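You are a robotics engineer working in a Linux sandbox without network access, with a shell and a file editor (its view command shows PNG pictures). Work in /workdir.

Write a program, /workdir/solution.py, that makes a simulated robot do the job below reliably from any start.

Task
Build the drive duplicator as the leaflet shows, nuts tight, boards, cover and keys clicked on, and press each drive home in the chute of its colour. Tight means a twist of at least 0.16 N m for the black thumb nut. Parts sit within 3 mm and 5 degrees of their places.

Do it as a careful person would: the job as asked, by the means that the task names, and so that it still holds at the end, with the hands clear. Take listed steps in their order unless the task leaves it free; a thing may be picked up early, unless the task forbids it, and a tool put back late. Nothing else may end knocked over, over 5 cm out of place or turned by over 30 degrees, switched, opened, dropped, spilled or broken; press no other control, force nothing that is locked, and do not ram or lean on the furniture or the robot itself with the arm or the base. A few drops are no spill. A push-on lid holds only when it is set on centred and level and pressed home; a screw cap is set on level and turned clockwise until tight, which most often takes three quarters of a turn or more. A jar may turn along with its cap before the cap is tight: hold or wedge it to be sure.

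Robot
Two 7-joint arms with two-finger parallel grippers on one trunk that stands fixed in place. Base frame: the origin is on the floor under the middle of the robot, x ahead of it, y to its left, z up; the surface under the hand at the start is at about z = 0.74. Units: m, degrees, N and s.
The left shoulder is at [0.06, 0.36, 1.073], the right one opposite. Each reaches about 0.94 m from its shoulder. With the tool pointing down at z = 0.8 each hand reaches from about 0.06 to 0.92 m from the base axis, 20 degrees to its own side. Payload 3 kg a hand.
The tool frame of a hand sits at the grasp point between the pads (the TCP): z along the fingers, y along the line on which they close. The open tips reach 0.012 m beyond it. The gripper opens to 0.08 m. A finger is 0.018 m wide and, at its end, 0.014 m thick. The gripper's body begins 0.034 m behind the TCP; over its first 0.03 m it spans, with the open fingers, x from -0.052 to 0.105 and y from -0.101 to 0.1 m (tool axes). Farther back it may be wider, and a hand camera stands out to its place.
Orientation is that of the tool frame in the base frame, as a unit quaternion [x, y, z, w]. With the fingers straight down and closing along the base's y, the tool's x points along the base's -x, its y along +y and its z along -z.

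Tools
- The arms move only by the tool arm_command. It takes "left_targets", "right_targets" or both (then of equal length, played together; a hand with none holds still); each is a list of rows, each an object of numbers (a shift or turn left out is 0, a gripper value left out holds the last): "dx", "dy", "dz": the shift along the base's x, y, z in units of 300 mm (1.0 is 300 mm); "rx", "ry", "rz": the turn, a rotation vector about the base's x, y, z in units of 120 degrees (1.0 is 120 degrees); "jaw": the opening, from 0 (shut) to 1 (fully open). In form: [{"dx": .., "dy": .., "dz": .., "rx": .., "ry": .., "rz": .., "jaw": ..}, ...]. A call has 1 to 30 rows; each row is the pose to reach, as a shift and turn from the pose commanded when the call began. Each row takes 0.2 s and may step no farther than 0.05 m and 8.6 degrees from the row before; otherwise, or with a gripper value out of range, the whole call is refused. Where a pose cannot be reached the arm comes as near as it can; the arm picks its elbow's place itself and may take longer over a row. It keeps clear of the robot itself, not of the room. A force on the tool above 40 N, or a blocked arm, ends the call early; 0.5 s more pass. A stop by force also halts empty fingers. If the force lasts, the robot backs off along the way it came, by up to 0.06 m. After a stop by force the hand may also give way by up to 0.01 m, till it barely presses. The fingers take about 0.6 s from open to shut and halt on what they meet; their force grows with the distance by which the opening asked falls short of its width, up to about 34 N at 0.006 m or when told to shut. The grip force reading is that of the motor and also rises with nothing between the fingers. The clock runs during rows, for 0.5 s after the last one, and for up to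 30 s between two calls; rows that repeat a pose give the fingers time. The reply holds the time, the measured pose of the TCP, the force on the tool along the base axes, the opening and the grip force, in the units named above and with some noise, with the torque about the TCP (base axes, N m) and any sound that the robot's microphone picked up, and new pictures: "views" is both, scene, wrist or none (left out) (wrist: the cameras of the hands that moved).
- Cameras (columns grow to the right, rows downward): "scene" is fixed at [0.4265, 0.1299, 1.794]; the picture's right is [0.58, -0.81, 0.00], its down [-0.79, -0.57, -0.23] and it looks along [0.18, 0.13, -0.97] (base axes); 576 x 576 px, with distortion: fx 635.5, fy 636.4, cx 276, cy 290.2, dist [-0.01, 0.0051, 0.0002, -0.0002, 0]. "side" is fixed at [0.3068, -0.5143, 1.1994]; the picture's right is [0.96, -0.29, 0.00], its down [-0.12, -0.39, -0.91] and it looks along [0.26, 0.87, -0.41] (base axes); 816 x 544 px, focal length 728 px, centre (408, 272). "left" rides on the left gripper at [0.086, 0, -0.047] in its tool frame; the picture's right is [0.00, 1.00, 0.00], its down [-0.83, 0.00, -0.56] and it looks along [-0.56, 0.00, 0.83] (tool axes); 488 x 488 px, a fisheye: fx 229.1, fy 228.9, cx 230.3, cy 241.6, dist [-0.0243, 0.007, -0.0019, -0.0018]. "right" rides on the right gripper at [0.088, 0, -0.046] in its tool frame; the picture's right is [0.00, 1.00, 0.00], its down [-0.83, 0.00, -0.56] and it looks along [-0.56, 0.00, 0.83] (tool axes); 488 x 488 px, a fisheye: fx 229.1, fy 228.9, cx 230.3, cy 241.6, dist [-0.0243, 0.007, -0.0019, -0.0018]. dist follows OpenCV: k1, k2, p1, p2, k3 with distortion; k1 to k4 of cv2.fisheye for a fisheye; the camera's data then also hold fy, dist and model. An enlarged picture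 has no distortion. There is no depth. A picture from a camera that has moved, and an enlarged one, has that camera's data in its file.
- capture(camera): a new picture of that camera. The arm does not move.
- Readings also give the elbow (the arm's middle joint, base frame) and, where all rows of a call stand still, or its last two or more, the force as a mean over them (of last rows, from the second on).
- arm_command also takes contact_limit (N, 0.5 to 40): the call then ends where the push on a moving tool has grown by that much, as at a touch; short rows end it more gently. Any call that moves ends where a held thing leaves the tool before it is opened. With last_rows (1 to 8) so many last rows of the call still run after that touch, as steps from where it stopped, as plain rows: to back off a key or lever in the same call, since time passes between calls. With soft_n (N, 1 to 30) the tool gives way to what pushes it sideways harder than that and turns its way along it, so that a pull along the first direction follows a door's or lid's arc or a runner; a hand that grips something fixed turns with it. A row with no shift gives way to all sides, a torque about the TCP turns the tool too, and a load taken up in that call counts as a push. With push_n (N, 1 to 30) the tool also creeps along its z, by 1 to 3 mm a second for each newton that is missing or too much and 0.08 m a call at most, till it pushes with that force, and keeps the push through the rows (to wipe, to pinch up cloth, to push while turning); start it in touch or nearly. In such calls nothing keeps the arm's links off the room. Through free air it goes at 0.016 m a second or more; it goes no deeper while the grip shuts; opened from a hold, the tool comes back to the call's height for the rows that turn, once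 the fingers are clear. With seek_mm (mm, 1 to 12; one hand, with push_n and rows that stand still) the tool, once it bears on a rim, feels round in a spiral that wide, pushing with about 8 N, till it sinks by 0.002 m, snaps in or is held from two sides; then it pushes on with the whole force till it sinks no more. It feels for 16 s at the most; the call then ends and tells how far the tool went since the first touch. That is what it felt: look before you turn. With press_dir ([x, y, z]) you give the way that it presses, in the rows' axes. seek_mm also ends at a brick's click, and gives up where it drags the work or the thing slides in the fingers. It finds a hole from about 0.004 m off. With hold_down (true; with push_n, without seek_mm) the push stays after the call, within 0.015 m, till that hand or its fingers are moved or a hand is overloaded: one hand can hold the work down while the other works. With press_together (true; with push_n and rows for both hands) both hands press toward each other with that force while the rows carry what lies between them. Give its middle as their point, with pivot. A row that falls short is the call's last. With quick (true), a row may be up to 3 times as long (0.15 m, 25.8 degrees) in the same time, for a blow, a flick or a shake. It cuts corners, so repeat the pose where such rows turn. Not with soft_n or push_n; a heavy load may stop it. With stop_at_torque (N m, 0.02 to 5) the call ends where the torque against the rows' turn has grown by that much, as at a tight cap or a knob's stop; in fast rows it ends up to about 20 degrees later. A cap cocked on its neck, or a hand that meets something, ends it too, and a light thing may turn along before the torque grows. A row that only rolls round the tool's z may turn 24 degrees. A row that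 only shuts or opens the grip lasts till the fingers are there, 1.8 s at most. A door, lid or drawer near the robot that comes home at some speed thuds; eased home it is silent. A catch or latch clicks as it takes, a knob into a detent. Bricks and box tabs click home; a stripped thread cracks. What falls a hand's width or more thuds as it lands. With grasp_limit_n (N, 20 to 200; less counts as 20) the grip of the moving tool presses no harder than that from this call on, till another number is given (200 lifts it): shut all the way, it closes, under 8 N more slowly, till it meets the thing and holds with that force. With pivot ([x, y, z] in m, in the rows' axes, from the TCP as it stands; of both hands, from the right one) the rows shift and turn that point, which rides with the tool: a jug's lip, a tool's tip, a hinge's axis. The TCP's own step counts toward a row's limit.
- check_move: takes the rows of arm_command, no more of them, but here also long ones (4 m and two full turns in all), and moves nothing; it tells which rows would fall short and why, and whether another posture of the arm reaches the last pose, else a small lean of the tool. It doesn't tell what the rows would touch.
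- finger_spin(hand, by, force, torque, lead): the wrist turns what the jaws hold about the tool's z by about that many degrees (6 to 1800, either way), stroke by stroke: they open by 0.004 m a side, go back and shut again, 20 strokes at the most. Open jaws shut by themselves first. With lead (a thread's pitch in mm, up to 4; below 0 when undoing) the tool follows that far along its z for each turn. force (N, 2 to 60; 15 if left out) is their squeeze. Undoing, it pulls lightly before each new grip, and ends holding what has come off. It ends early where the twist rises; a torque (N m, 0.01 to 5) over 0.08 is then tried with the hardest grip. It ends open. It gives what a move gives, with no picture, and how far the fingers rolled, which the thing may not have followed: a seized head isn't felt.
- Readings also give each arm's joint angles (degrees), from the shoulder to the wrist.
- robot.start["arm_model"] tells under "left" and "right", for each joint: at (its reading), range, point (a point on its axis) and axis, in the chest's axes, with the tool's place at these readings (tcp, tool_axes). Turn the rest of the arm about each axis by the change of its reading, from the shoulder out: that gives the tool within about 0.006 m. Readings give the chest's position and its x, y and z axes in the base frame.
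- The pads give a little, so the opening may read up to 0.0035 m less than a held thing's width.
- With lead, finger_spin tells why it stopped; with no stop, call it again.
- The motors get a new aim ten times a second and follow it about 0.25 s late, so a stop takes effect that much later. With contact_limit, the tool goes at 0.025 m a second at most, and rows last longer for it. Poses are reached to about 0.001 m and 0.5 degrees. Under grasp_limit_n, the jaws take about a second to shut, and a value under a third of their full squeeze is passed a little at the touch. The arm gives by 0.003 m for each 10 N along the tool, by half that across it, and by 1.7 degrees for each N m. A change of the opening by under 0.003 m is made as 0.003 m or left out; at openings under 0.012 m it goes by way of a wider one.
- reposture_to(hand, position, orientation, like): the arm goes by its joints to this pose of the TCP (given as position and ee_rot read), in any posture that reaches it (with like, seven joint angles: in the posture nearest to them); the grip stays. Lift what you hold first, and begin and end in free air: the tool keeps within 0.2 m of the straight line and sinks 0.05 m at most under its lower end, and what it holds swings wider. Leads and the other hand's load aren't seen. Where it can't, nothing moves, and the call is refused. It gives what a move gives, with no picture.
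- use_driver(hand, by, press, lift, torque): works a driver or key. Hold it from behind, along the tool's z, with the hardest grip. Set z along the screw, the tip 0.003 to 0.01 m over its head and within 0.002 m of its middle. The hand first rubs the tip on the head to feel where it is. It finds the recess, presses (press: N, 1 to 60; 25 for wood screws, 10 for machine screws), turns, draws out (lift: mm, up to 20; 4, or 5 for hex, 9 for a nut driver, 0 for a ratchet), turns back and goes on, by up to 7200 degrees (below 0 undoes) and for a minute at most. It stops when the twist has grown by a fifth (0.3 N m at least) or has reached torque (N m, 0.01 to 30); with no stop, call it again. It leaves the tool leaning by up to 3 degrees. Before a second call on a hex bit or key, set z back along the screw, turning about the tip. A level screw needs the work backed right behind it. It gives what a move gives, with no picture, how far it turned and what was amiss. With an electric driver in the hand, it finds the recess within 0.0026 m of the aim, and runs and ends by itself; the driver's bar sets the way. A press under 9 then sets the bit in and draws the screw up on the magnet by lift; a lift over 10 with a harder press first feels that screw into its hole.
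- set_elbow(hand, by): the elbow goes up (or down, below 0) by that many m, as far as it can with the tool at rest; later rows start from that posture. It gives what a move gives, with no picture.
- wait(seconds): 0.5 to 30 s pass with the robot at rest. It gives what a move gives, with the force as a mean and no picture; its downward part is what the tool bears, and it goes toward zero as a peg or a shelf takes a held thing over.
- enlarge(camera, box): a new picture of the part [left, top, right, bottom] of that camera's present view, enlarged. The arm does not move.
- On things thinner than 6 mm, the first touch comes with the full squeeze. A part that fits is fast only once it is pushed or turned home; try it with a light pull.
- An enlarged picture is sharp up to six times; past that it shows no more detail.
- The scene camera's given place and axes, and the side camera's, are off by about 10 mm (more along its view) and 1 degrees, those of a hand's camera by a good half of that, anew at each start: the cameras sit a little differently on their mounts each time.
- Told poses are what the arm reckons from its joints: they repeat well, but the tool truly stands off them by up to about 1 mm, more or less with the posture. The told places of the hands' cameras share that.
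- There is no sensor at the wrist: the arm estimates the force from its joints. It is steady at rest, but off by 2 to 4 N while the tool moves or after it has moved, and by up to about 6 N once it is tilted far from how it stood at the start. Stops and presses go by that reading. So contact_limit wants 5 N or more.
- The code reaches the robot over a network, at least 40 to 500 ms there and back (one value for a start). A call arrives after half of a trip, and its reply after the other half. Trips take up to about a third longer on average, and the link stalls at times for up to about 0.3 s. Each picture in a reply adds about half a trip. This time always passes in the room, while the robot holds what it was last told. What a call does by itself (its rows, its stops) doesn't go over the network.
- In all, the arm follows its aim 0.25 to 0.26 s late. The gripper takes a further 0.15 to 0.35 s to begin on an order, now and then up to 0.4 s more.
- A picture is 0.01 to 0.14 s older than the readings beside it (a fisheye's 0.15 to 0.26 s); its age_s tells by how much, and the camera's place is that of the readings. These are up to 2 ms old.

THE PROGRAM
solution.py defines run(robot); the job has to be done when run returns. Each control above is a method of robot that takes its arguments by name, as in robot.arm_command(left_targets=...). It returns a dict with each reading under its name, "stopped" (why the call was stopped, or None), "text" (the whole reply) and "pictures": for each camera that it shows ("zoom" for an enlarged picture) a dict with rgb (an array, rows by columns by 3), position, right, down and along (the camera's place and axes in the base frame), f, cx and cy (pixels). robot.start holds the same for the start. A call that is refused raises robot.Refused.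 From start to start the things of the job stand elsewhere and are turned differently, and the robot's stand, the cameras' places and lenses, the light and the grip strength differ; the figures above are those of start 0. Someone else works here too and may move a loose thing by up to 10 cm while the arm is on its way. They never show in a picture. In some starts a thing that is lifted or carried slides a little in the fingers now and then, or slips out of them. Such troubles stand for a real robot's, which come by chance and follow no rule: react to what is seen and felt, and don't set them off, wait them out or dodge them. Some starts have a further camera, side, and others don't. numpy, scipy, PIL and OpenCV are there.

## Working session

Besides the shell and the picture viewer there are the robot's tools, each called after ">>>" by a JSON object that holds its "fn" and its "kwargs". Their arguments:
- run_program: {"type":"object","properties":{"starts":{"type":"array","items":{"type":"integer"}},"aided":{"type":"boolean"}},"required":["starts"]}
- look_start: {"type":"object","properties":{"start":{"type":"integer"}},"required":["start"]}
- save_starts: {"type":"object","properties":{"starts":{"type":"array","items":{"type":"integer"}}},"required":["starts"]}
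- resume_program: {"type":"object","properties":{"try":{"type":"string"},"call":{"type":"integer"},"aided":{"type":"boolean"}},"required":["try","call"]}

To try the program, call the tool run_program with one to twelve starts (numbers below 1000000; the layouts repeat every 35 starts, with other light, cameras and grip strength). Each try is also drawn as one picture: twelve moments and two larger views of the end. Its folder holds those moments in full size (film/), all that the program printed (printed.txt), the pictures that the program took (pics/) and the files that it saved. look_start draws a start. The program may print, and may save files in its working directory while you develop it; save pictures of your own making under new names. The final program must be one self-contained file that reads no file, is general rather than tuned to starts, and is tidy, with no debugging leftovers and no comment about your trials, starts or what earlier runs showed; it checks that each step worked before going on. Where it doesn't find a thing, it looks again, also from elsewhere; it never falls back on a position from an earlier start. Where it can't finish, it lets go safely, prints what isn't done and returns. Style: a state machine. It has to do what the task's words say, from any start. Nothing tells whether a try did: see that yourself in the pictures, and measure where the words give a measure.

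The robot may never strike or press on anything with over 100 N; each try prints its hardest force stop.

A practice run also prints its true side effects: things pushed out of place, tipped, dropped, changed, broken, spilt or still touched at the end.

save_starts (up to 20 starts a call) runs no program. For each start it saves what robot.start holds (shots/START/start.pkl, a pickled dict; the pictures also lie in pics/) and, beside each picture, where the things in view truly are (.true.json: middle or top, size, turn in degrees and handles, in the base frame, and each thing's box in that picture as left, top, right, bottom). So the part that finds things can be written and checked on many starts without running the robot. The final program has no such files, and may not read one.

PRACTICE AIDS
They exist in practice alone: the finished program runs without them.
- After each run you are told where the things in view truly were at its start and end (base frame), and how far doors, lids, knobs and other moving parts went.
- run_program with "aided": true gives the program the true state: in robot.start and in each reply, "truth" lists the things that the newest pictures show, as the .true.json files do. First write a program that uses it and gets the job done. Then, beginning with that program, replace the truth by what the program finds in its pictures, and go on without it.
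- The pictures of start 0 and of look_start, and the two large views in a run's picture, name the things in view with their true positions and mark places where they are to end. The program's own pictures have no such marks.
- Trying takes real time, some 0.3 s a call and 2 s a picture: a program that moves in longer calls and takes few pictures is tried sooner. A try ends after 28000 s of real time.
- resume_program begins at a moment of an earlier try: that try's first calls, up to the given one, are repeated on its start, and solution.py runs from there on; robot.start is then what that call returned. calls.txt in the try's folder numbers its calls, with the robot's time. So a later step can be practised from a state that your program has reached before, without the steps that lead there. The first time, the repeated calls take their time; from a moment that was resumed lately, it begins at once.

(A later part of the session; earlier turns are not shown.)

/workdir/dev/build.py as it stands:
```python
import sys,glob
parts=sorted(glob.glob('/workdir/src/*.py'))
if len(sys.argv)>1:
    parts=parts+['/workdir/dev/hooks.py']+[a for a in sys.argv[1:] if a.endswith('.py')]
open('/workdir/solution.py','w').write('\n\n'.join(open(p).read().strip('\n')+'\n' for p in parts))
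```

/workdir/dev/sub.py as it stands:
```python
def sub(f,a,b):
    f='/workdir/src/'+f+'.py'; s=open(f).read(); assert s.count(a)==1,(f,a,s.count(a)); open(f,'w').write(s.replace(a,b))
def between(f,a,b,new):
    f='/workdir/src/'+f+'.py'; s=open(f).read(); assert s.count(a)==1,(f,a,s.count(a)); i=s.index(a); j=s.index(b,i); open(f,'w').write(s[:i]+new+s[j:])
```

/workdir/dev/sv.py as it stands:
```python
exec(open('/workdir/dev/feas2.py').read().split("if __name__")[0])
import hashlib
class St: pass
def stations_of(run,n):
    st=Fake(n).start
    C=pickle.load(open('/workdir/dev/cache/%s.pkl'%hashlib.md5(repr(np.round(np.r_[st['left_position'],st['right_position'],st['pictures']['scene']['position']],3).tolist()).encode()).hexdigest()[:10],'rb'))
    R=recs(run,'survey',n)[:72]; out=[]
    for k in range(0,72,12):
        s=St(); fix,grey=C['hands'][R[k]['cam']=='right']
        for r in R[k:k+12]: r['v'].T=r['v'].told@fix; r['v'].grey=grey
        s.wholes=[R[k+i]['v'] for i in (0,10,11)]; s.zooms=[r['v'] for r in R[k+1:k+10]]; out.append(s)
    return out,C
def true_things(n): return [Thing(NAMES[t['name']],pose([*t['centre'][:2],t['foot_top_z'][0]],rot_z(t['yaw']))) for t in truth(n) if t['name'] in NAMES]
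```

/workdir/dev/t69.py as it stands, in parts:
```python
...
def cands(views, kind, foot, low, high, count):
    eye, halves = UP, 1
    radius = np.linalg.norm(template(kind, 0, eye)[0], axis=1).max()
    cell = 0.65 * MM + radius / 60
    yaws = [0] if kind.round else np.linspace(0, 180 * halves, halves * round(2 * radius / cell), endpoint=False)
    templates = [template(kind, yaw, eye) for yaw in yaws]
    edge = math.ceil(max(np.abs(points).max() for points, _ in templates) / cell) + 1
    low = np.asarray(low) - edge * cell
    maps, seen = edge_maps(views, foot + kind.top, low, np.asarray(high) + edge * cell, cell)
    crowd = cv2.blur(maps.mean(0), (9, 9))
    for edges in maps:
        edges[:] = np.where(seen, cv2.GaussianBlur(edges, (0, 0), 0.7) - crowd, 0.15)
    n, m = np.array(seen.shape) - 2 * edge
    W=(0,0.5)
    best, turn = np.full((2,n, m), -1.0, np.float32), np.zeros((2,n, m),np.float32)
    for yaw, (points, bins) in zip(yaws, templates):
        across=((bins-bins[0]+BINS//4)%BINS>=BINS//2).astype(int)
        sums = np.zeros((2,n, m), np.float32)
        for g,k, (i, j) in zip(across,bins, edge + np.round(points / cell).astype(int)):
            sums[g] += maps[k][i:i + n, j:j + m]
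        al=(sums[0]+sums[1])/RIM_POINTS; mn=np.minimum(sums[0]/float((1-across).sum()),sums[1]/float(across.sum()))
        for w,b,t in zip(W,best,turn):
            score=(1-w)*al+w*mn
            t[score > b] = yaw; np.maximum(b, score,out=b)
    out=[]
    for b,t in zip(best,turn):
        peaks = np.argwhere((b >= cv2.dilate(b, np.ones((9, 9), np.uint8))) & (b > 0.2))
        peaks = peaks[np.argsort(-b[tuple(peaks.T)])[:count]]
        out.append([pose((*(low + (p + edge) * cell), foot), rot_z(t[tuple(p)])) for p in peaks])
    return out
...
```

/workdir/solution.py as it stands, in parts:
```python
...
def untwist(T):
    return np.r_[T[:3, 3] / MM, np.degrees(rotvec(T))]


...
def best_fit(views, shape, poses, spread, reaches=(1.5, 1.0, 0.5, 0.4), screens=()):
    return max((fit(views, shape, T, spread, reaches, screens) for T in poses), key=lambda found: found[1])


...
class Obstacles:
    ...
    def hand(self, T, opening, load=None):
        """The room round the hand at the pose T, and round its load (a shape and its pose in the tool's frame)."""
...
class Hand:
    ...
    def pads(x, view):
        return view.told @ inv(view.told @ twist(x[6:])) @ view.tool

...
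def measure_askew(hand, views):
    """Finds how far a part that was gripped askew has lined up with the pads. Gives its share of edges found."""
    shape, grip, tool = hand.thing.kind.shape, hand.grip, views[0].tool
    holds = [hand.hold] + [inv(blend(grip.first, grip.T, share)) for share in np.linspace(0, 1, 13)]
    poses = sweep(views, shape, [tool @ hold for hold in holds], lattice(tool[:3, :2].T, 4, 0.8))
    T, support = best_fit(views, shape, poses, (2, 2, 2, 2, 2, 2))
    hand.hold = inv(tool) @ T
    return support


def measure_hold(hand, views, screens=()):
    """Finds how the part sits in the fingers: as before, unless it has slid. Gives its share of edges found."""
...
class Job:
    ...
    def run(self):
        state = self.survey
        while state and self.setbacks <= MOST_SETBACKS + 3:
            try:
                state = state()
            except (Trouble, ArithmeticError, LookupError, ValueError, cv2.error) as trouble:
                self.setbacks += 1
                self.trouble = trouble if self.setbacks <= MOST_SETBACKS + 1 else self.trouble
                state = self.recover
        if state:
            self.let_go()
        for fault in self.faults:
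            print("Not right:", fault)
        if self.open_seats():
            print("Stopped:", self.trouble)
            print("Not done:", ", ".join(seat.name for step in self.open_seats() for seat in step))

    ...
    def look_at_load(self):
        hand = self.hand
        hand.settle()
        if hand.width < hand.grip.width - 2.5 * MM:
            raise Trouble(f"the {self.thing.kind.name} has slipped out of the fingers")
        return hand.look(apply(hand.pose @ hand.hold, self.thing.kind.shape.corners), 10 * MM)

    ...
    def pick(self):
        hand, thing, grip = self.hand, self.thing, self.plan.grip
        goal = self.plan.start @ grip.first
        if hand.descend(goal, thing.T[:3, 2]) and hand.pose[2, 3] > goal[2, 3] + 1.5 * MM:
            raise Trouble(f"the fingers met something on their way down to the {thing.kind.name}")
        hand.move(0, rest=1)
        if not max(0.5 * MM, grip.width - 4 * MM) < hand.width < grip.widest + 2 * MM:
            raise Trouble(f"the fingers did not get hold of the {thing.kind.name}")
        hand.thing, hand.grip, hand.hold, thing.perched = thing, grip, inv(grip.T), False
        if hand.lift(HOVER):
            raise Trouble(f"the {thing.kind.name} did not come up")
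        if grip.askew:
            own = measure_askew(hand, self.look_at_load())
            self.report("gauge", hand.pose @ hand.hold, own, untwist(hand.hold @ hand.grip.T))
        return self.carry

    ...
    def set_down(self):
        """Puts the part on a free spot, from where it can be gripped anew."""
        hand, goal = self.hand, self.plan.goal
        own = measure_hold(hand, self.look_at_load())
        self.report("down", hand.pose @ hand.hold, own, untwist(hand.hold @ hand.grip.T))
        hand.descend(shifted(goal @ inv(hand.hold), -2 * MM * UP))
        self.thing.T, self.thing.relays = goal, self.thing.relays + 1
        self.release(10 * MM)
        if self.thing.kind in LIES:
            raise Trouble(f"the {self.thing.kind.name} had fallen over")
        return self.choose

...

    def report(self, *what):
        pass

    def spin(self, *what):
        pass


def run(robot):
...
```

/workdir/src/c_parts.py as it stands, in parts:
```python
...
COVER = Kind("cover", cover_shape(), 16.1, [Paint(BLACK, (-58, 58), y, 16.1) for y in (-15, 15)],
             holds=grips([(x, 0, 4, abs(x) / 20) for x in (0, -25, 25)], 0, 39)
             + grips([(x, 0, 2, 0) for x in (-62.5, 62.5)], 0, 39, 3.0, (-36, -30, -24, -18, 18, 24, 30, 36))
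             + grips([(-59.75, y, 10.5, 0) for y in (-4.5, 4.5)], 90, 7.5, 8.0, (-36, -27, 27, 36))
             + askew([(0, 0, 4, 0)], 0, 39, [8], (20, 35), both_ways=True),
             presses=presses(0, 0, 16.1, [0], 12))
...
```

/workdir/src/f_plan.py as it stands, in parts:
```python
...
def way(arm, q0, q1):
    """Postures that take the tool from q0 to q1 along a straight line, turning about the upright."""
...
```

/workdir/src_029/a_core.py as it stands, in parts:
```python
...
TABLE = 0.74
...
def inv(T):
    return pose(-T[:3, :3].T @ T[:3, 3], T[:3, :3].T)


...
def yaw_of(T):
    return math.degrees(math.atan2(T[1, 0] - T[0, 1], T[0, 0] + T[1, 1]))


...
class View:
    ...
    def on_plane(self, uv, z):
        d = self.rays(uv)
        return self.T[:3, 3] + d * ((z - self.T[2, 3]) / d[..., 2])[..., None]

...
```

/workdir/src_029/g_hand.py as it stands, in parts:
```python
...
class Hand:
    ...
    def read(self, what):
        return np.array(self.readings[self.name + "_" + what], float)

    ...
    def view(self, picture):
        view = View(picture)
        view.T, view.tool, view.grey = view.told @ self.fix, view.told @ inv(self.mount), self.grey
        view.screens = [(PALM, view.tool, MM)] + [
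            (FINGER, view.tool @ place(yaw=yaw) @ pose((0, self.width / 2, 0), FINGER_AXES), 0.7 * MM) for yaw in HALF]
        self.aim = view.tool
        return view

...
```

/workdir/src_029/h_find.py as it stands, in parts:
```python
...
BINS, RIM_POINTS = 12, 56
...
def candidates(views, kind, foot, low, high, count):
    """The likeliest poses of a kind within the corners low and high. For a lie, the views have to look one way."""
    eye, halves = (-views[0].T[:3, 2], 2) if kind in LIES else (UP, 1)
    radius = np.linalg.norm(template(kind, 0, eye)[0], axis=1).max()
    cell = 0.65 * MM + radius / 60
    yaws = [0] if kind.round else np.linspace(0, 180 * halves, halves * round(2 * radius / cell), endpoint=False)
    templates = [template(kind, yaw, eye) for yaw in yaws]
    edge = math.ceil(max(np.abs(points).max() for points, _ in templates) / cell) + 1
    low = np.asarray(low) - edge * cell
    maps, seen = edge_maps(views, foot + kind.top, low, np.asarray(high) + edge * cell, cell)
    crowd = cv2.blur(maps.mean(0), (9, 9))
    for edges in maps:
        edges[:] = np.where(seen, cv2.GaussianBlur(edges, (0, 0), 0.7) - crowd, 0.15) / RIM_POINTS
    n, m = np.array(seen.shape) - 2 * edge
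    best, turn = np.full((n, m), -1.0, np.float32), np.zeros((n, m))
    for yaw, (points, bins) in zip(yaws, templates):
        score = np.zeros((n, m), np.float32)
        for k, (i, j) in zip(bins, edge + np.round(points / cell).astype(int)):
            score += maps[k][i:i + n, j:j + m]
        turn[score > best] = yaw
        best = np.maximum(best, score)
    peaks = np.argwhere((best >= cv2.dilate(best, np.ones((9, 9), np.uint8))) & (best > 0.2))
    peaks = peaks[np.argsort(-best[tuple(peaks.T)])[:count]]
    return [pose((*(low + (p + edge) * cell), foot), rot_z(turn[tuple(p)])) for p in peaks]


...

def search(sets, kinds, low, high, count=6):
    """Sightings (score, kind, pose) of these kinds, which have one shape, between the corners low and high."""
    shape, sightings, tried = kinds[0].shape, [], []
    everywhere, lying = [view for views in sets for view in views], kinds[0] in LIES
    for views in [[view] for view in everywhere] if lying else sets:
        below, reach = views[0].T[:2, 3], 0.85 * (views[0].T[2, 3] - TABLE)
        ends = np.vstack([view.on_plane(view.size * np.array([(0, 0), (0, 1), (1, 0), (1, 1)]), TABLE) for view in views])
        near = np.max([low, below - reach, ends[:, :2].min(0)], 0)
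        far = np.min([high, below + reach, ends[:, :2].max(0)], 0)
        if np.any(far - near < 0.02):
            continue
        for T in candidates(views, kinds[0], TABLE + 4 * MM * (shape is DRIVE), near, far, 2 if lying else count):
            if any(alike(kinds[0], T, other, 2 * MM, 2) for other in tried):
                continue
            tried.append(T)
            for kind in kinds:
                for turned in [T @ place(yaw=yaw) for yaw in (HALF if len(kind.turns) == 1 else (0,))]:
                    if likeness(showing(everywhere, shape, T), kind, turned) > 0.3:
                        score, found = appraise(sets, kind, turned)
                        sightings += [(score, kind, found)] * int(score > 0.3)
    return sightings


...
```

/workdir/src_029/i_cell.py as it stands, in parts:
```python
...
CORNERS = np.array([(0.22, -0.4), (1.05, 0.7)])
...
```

```bash
cd /workdir && python3 - <<'E'
exec(open('/workdir/dev/sub.py').read())
sub('h_find','''    """The likeliest poses of a kind within the corners low and high. For a lie, the views have to look one way."""''',
'''    """The likeliest poses of a kind within the corners low and high. For a lie, the views have to look one way.

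    Edges have to be there both along and across it, so that long straight lines don't pass for it."""''')
sub('h_find''' if False else 'h_find','''cv2.GaussianBlur(edges, (0, 0), 0.7) - crowd, 0.15) / RIM_POINTS''','''cv2.GaussianBlur(edges, (0, 0), 0.7) - crowd, 0.15)''')
sub('h_find','''        score = np.zeros((n, m), np.float32)
        for k, (i, j) in zip(bins, edge + np.round(points / cell).astype(int)):
            score += maps[k][i:i + n, j:j + m]
''','''        sums, groups = np.zeros((2, n, m), np.float32), (bins - bins[0] + BINS // 4) % BINS // (BINS // 2)
        for group, k, (i, j) in zip(groups, bins, edge + np.round(points / cell).astype(int)):
            sums[group] += maps[k][i:i + n, j:j + m]
        counts = np.maximum(1, np.bincount(groups, minlength=2)).tolist()
        score = ((sums[0] + sums[1]) / RIM_POINTS + np.minimum(sums[0] / counts[0], sums[1] / counts[1])) / 2
''')
sub('h_find','def search(sets, kinds, low, high, count=6):','def search(sets, kinds, low, high, count=7):')
E
cat > dev/t68.py <<'E'
exec(open('/workdir/dev/sv.py').read())
for run,n,k in ((22,15,COVER),):
    S,C=stations_of(run,n); sets=[s.zooms for s in S]; tt=true_things(n); t=[t for t in tt if t.kind is k][0]
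    for views in sets:
        below, reach = views[0].T[:2, 3], 0.85 * (views[0].T[2, 3] - TABLE)
        ends = np.vstack([view.on_plane(view.size * np.array([(0, 0), (0, 1), (1, 0), (1, 1)]), TABLE) for view in views])
        near = np.max([CORNERS[0], below - reach, ends[:, :2].min(0)], 0); far = np.min([CORNERS[1], below + reach, ends[:, :2].max(0)], 0)
        c=candidates(views,k,TABLE,near,far,30)
        print(below.round(2),[i for i,T in enumerate(c) if np.linalg.norm((T-t.T)[:2,3])<0.008],len(c),[(T[:2,3].round(2).tolist(),round(yaw_of(T))) for T in c[:7]])
E
OMP_NUM_THREADS=1 python3 dev/t68.py
```

```text
[0.45 0.36] [] 30 [([0.64, 0.33], 55), ([0.28, 0.38], 91), ([0.28, 0.35], 89), ([0.23, 0.4], 91), ([0.73, 0.37], 91), ([0.23, 0.36], 91), ([0.73, 0.43], 89)]
[0.62 0.2 ] [7] 30 [([0.65, 0.33], 50), ([0.82, 0.16], 101), ([0.8, 0.16], 108), ([0.89, 0.08], 84), ([0.62, -0.08], 89), ([0.86, 0.06], 89), ([0.62, -0.12], 89)]
[0.78 0.38] [9] 30 [([0.8, 0.14], 98), ([0.8, 0.15], 96), ([0.8, 0.2], 98), ([0.87, 0.14], 89), ([0.8, 0.18], 98), ([0.65, 0.34], 48), ([0.87, 0.09], 91)]
[ 0.45 -0.06] [] 30 [([0.28, 0.1], 89), ([0.57, -0.26], 91), ([0.62, -0.08], 89), ([0.73, -0.12], 55), ([0.28, 0.08], 94), ([0.62, -0.12], 89), ([0.58, -0.31], 96)]
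[0.77 0.11] [8] 30 [([0.65, 0.32], 53), ([0.8, 0.19], 106), ([0.8, 0.17], 98), ([0.88, 0.09], 89), ([0.88, 0.1], 94), ([0.81, 0.13], 98), ([0.87, 0.13], 91)]
[ 0.75 -0.15] [] 30 [([0.87, 0.12], 94), ([0.8, 0.19], 101), ([0.72, 0.16], 106), ([0.58, -0.33], 94), ([0.59, -0.36], 94), ([0.61, -0.28], 91), ([0.62, -0.27], 89)]
```

```bash
cd /workdir && sed -i 's/def search(sets, kinds, low, high, count=7):/def search(sets, kinds, low, high, count=12):/' src/h_find.py; cat dev/t51.py dev/t53.py; sed -n 215,330p src/h_find.py
```

```text
exec(open('/workdir/dev/sv.py').read())
def cache(n):
    st=Fake(n).start
    return pickle.load(open('/workdir/dev/cache/%s.pkl'%hashlib.md5(repr(np.round(np.r_[st['left_position'],st['right_position'],st['pictures']['scene']['position']],3).tolist()).encode()).hexdigest()[:10],'rb'))
def sets_of(n,first,count=1):
    C=cache(n); R=[r for r in recs(24,'over',n) if r['n']>=first][:10*count]; out=[]
    for k in range(0,len(R),10):
        for r in R[k:k+10]: r['v'].grey=C['hands'][r['cam']=='right'][1]
        out.append([r['v'] for r in R[k+1:k+10]])
    return out
CASES=[(6,4,DISPLAY,(.475,.229),38),(6,21,RED_KEY,(.374,.013),90),(6,41,CLAMP,(.578,-.018),90),(13,5,DISPLAY,(.531,.123),38),(13,31,CLAMP,(.463,.189),90),(13,45,CLAMP,(.416,.319),180),(22,3,DISPLAY,(.5,-.023),90),(22,20,RED_KEY,(.461,-.077),90),(22,39,CLAMP,(.429,.266),90)]
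def nm(k): return 'up' if k not in LIES else 'L%d'%[l for l in LIES if l.part is k.part].index(k)
if __name__=='__main__':
  for n,first,part,at,tilt in CASES:
    sets=sets_of(n,first); t0=time.time(); S=[]
    for k in [part]+[l for l in LIES if l.part is part]: S+=search(sets,[k],*CORNERS)
    S.sort(key=lambda s:-s[0]); good=[s for s in S if np.linalg.norm(s[2][:2,3]-at)<0.012]; bad=[s for s in S if not any(s is g for g in good)]
    print(n,part.name,tilt,'%.0fs'%(time.time()-t0),'|',*['%s %.2f y%.0f;'%(nm(k),s,yaw_of(T)) for s,k,T in good[:5]],'| else',*['%s %.2f %s;'%(nm(k),s,T[:2,3].round(2)) for s,k,T in bad[:3]],flush=True)
exec(open('/workdir/dev/t51.py').read().split("if __name__")[0])
ims=[]
for n,first,part,at,tilt in CASES:
    C=cache(n); R=[r for r in recs(24,'close',n) if first-3<r['n']<first]
    for r in R: r['v'].grey=C['hands'][r['cam']=='right'][1]
    sets=[[r['v']] for r in R]; t0=time.time()
    S=[(*locate(sets,k,np.array(at)),k) for k in [part]+LIES if k.part is part]
    S.sort(key=lambda s:-s[0]); print(n,part.name,tilt,'%.0fs'%(time.time()-t0),'|',*['%s %.2f y%.0f z%.1f t%.0f;'%(nm(k),s,yaw_of(T),(T[2,3]-TABLE)*1e3,math.degrees(math.acos(T[2,2]))) for s,T,k in S if T is not None])
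    ims.append(cv2.resize(draw(R[0]['v'],[(S[0][2].shape,S[0][1])]),(260,260)))
ims+=[ims[0]*0]
cv2.imwrite('v/a.png',np.vstack([np.hstack(ims[i:i+5]) for i in (0,5)]))
            wanted.remove(kind.part)
            chosen.append(Thing(kind, T))
    return chosen


def stereo(views, things):
    """Points above the table, apart from these things, in whole pictures that were taken side by side."""
    first = views[0]
    known = np.zeros(first.rgb.shape[:2], np.uint8)
    for thing in things:
        for solid in thing.kind.shape.solids:
            hull = cv2.convexHull(first.project(apply(thing.T, solid.corners)).astype(np.int32))
            cv2.fillConvexPoly(known, hull, 1)
    uv = np.stack(np.meshgrid(*(np.arange(0, n, 2.0) for n in first.size)), -1)
    rays, eye = first.rays(uv), first.T[:3, 3]
    valid = (rays[..., 2] < -0.55) & ((rays @ first.tool[:3, :3]) @ (0.2, 0, 1) > 0.1) & clear_of_hand(first, uv)
    valid &= cv2.dilate(known, np.ones((13, 13), np.uint8))[::2, ::2] == 0
    rays /= -np.minimum(rays[..., 2:], -0.4)
    fine = np.float32(np.stack(np.meshgrid(*(np.arange(n) / 8 for n in first.size)), -1))

    def power(image):
        return cv2.blur(total(image * image), (7, 7))[::2, ::2]

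    own, *rest = (image - cv2.GaussianBlur(image, (0, 0), 3) for image in (smoothed(view, 0.7) for view in views))
    detail = power(own)
    drops = 1 / np.linspace(1 / (eye[2] - TABLE + 0.04), 1 / (eye[2] - TABLE - 0.22), 80)
    costs = np.zeros((len(drops), *detail.shape), np.float32)
    for cost, drop in zip(costs, drops):
        for view, image in zip(views[1:], rest):
            seen = sample(image, sample(np.float32(view.project(eye + drop * rays[::4, ::4])), fine))
            cost += power(own - seen) / (detail + 2e-4) / len(rest)
    best = np.clip(costs.argmin(0), 3, len(drops) - 4)
    far, before, at, after, near = (np.take_along_axis(costs, best[None] + k, 0)[0] for k in (-3, -1, 0, 1, 3))
    for k in range(-4, 5):
        np.put_along_axis(costs, np.clip(best[None] + k, 0, len(drops) - 1), 9, 0)
    valid &= (detail > 4e-4) & (at < 0.5) & (np.minimum(far, near) > at + 0.12) & (costs.min(0) > 1.5 * at + 0.08)
    level = best + np.clip(0.5 * (before - after) / np.maximum(before - 2 * at + after, 1e-6), -1, 1)
    points = eye + rays[valid] * np.interp(level[valid], np.arange(len(drops)), drops)[:, None]
    return points[points[:, 2] > TABLE + 8 * MM]


def columns(clouds, things):
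    """Short posts under those points which two of the clouds agree on and none of these things explain."""
    points = np.vstack(clouds)
    witnesses = sum(cKDTree(cloud).query(points, distance_upper_bound=0.02)[0] < 1 for cloud in clouds)
    points = points[(witnesses > 1) & (cKDTree(points).query_ball_point(points, 7 * MM, return_length=True) >= 8)]
    for thing in things:
        points = points[box_room(apply(inv(thing.T), points), thing.kind.shape.low, thing.kind.shape.high) > 10 * MM]
    cells = np.unique(np.round((points - TABLE * UP) / (7 * MM)), axis=0)
    cells = np.unique(np.vstack([cells, cells - (0, 0, 3), cells - (0, 0, 6)]), axis=0)
    return cells[cells[:, 2] > 0] * 7 * MM + TABLE * UP


def left_edge(wholes):
    """The y of the first long straight line on the left, where the mat ends before the wall, or None."""
    low, cell = np.array([0.62, 0.46]), 2 * MM
    maps, seen = edge_maps(wholes, TABLE, low, (0.9, 0.8), cell)
    share = maps[BINS // 2].sum(0) / np.maximum(seen.sum(0), 40)
    return low[1] + cell * np.argmax(share > 0.75) if share.max() > 0.75 else None


def calibrate(sets, wholes, guess):
    """Finds the error of the camera's mount from sets of pictures of the base and whole ones of the open fingers.

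    Gives it together with the base's pose and the share of edges found."""
    spread = np.array([30, 30, 0.5, 0.1, 0.1, 10, 8, 8, 8, 0.8, 0.8, 0.8])
    seen = []
    for views in sets:
        for view in views:
            view.T = view.told
        for T in candidates(views, BASE, TABLE, guess[:2, 3] - 0.04, guess[:2, 3] + 0.04, 1):
            sight = unit(T[:3, 3] - views[0].T[:3, 3])
            poses = [shifted(T @ place(yaw=half + yaw), depth * MM * sight)
                     for half in HALF for yaw in (-1, 0, 1) for depth in range(-15, 16, 5)]
            poses = sweep(views, BASE.shape, poses, lattice(np.eye(3)[:2], 5, 1))
            seen.append((views[0], *best_fit(views, BASE.shape, poses, (3, 3, 4, 1, 1, 1))))
    if len(seen) < 3:
        return np.eye(4), guess, 0.0
    frame = max(seen, key=lambda found: found[2])[1]
    frame = pose((*frame[:2, 3], TABLE), rot_z(yaw_of(frame)))

    def base(x, view):
        return view.told @ inv(view.told @ twist(x[6:])) @ frame @ twist(x[:6])

    def pads(x, view):
        return view.told @ inv(view.told @ twist(x[6:])) @ view.tool

    def misses(x):
        return np.concatenate([0.3 * x / spread] + [untwist(inv(T) @ base(x, view)) * (2, 2, 1, 1, 1, 4) * support
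                                                    for view, T, support in seen])

    rough = least_squares(lambda x: misses(x - 1), np.ones(12), loss="soft_l1", diff_step=1e-3).x - 1
    sights = [(view, BASE.shape, base) for views in sets for view in views]
    x, _ = adjust(sights, rough, spread, (1.5, 1, 0.7))
    for view in map(copy.copy, wholes):
        view.T, view.screens = view.told, []
        sights.append((view, PADS, pads))
    x, support = adjust(sights, x, spread, (3, 2, 1.5, 1, 0.7, 0.5, 0.4))
    return twist(x[6:]), frame @ twist(x[:6]), support
```

```bash
cd /workdir && (OMP_NUM_THREADS=1 timeout 560 python3 dev/t51.py > /tmp/a0 2>&1 &  OMP_NUM_THREADS=1 timeout 560 python3 dev/t53.py > /tmp/a1 2>&1; wait); cat /tmp/a0 /tmp/a1 | cut -c1-220
```

```text
6 display 38 7s | L0 0.87 y30; up 0.40 y118; L2 0.31 y29; | else
6 red key 90 2s | L0 0.81 y-94; L0 0.78 y85; up 0.53 y-0; | else
6 clamp bar 90 5s | L0 0.59 y-16; L0 0.47 y164; L1 0.37 y164; L1 0.36 y-16; | else up 0.36 [ 0.56 -0.28]; L1 0.33 [ 0.56 -0.32]; L1 0.32 [ 0.56 -0.32];
13 display 38 6s | L0 0.85 y-91; L1 0.44 y-90; up 0.41 y-0; L0 0.39 y89; L1 0.39 y88; | else
13 clamp bar 90 5s | L0 0.56 y-93; L0 0.51 y87; up 0.35 y87; | else up 0.50 [0.67 0.45]; L1 0.46 [0.68 0.45]; up 0.39 [0.66 0.24];
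13 clamp bar 180 5s | L1 0.78 y77; up 0.69 y77; L0 0.46 y-103; L0 0.33 y77; | else L0 0.62 [0.46 0.19]; L0 0.49 [0.46 0.19]; L1 0.48 [0.58 0.24];
22 display 90 7s | L1 0.57 y93; L1 0.55 y-87; | else
22 red key 90 2s | L0 0.77 y-70; L0 0.75 y110; up 0.46 y0; | else
22 clamp bar 90 6s | L0 0.60 y-112; L0 0.49 y68; up 0.32 y68; L1 0.30 y-112; | else up 0.86 [0.6  0.23]; L1 0.62 [0.6  0.23]; L0 0.40 [0.75 0.  ];
6 display 38 6s | L0 0.90 y30 z0.2 t0; up 0.47 y120 z2.7 t0; L2 0.32 y30 z7.8 t0; L1 0.12 y-150 z3.1 t0;
6 red key 90 2s | L0 0.92 y85 z0.3 t0; up 0.61 y5 z2.4 t18; L1 0.42 y1 z1.0 t20;
6 clamp bar 90 4s | L0 0.83 y-16 z0.9 t0; up 0.43 y164 z9.2 t0; L1 0.40 y-16 z11.2 t0;
13 display 38 5s | L0 0.92 y-91 z1.0 t0; up 0.73 y179 z2.2 t38; L2 0.33 y91 z3.2 t0; L1 0.25 y84 z8.8 t0;
13 clamp bar 90 4s | L0 0.80 y-94 z0.8 t0; up 0.46 y86 z7.4 t0; L1 0.45 y86 z11.4 t0;
13 clamp bar 180 4s | L1 0.78 y-103 z0.9 t0; up 0.67 y77 z-4.3 t0; L0 0.39 y77 z7.5 t1;
22 display 90 5s | L1 0.74 y93 z8.4 t0; L2 0.31 y91 z15.4 t0; L0 0.27 y-11 z0.5 t12; up 0.18 y0 z10.9 t0;
22 red key 90 2s | L0 0.96 y109 z0.4 t1; up 0.43 y-4 z1.6 t0; L1 0.42 y-0 z0.1 t0;
22 clamp bar 90 4s | L0 0.67 y-112 z-0.4 t1; L1 0.44 y68 z4.8 t0; up 0.42 y68 z4.4 t0;
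```

```bash
cd /workdir && python3 - <<'E'
exec(open('/workdir/dev/sub.py').read())
sub('j_job','''            own = measure_askew(hand, self.look_at_load())
            self.report("gauge", hand.pose @ hand.hold, own, untwist(hand.hold @ hand.grip.T))''','''            measure_askew(hand, self.look_at_load())
            self.report("gauge", hand.pose @ hand.hold, untwist(hand.hold @ hand.grip.T))''')
sub('j_job','''        own = measure_hold(hand, self.look_at_load())
        self.report("down", hand.pose @ hand.hold, own, untwist(hand.hold @ hand.grip.T))''','''        measure_hold(hand, self.look_at_load())
        self.report("down", hand.pose @ hand.hold, untwist(hand.hold @ hand.grip.T))''')
sub('j_job','''    """Finds how far a part that was gripped askew has lined up with the pads. Gives its share of edges found."""''','''    """Finds how far a part that was gripped askew has lined up with the pads."""''')
sub('j_job','''    T, support = best_fit(views, shape, poses, (2, 2, 2, 2, 2, 2))
    hand.hold = inv(tool) @ T
    return support
''','''    hand.hold = inv(tool) @ best_fit(views, shape, poses, (2, 2, 2, 2, 2, 2))[0]
''')
sub('j_job','''
    def report(self, *what):
        pass

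    def spin(self, *what):
        pass
''','')
sub('j_job','''            except (Trouble, ArithmeticError, LookupError, ValueError, cv2.error) as trouble:''','''            except Exception as trouble:''')
open('/workdir/dev/build.py','w').write('''import sys,glob,re
parts=sorted(glob.glob('/workdir/src/*.py'))
if len(sys.argv)>1:
    parts=parts+['/workdir/dev/hooks.py']+[a for a in sys.argv[1:] if a.endswith('.py')]
s='\\n\\n'.join(open(p).read().strip('\\n')+'\\n' for p in parts)
if len(sys.argv)==1: s=re.sub(r'(?m)^ +self\\.(report|spin)\\(.*\\n','',s)
open('/workdir/solution.py','w').write(s)
''')
E
python3 dev/build.py; python3 -m pyflakes solution.py 2>&1 | head; awk 'length>120{print FILENAME":"FNR": "length}' src/*.py; wc -l solution.py; sed -n 1,40p src/a_core.py
(OMP_NUM_THREADS=1 nohup python3 dev/feas2.py $(seq 0 2 34) > /tmp/f0 2>&1 &  OMP_NUM_THREADS=1 nohup python3 dev/feas2.py $(seq 1 2 33) > /tmp/f1 2>&1 &) ; sleep 1
```

```text
python3.13: No module named pyflakes
src/c_parts.py:1: 121
src/c_parts.py:248: 124
src/h_find.py:149: 122
src/h_find.py:180: 122
src/i_cell.py:42: 121
src/i_cell.py:188: 121
src/i_cell.py:198: 122
src/i_cell.py:244: 125
src/i_cell.py:342: 123
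2352 solution.py
import contextlib
import copy
import functools
import math
import re

import cv2
import numpy as np
from scipy.optimize import least_squares
from scipy.spatial import cKDTree
from scipy.spatial.distance import cdist
from scipy.spatial.transform import Rotation

cv2.setNumThreads(1)

MM = 0.001
HANDS = ("left", "right")
UP = np.array([0.0, 0.0, 1.0])
TABLE = 0.74
NO_POINTS = np.zeros((0, 3))
OPEN = 80 * MM
TONES = np.array([[0.3, 0.5, 0.2], [0.6, -0.6, 0], [0.25, 0.25, -0.5]], np.float32)
PLATE_TONES = np.array([5.18, -0.03, -0.03])


# ---------------------------------------------------------------- poses

def pose(p=(0, 0, 0), R=None):
    T = np.eye(4)
    T[:3, 3] = p
    if R is not None:
        T[:3, :3] = R
    return T


def place(x=0.0, y=0.0, z=0.0, yaw=0.0):
    """An upright pose, given in mm and degrees."""
    return pose(np.array([x, y, z]) * MM, rot_z(yaw))
```

```bash
cd /workdir; pgrep -af feas2; cat /tmp/f0 /tmp/f1 | cut -c1-200
```

```text
(no output)
```

```bash
cd /workdir; wc -l src/*.py; awk 'length>120{print FILENAME": "FNR": "length}' src/*.py; cat dev/build.py; head -40 src/a_core.py
```

```text
   164 src/a_core.py
   161 src/b_shape.py
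   322 src/c_parts.py
   171 src/d_fit.py
    78 src/e_arm.py
   207 src/f_plan.py
   175 src/g_hand.py
   313 src/h_find.py
   371 src/i_cell.py
   385 src/j_job.py
  2347 total
src/c_parts.py: 1: 121
src/c_parts.py: 248: 124
src/h_find.py: 149: 122
src/h_find.py: 180: 122
src/i_cell.py: 42: 121
src/i_cell.py: 188: 121
src/i_cell.py: 198: 122
src/i_cell.py: 244: 125
src/i_cell.py: 342: 123
import sys,glob,re
parts=sorted(glob.glob('/workdir/src/*.py'))
if len(sys.argv)>1:
    parts=parts+['/workdir/dev/hooks.py']+[a for a in sys.argv[1:] if a.endswith('.py')]
s='\n\n'.join(open(p).read().strip('\n')+'\n' for p in parts)
if len(sys.argv)==1: s=re.sub(r'(?m)^ +self\.(report|spin)\(.*\n','',s)
open('/workdir/solution.py','w').write(s)
import contextlib
import copy
import functools
import math
import re

import cv2
import numpy as np
from scipy.optimize import least_squares
from scipy.spatial import cKDTree
from scipy.spatial.distance import cdist
from scipy.spatial.transform import Rotation

cv2.setNumThreads(1)

MM = 0.001
HANDS = ("left", "right")
UP = np.array([0.0, 0.0, 1.0])
TABLE = 0.74
NO_POINTS = np.zeros((0, 3))
OPEN = 80 * MM
TONES = np.array([[0.3, 0.5, 0.2], [0.6, -0.6, 0], [0.25, 0.25, -0.5]], np.float32)
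PLATE_TONES = np.array([5.18, -0.03, -0.03])


# ---------------------------------------------------------------- poses

def pose(p=(0, 0, 0), R=None):
    T = np.eye(4)
    T[:3, 3] = p
    if R is not None:
        T[:3, :3] = R
    return T


def place(x=0.0, y=0.0, z=0.0, yaw=0.0):
    """An upright pose, given in mm and degrees."""
    return pose(np.array([x, y, z]) * MM, rot_z(yaw))
```

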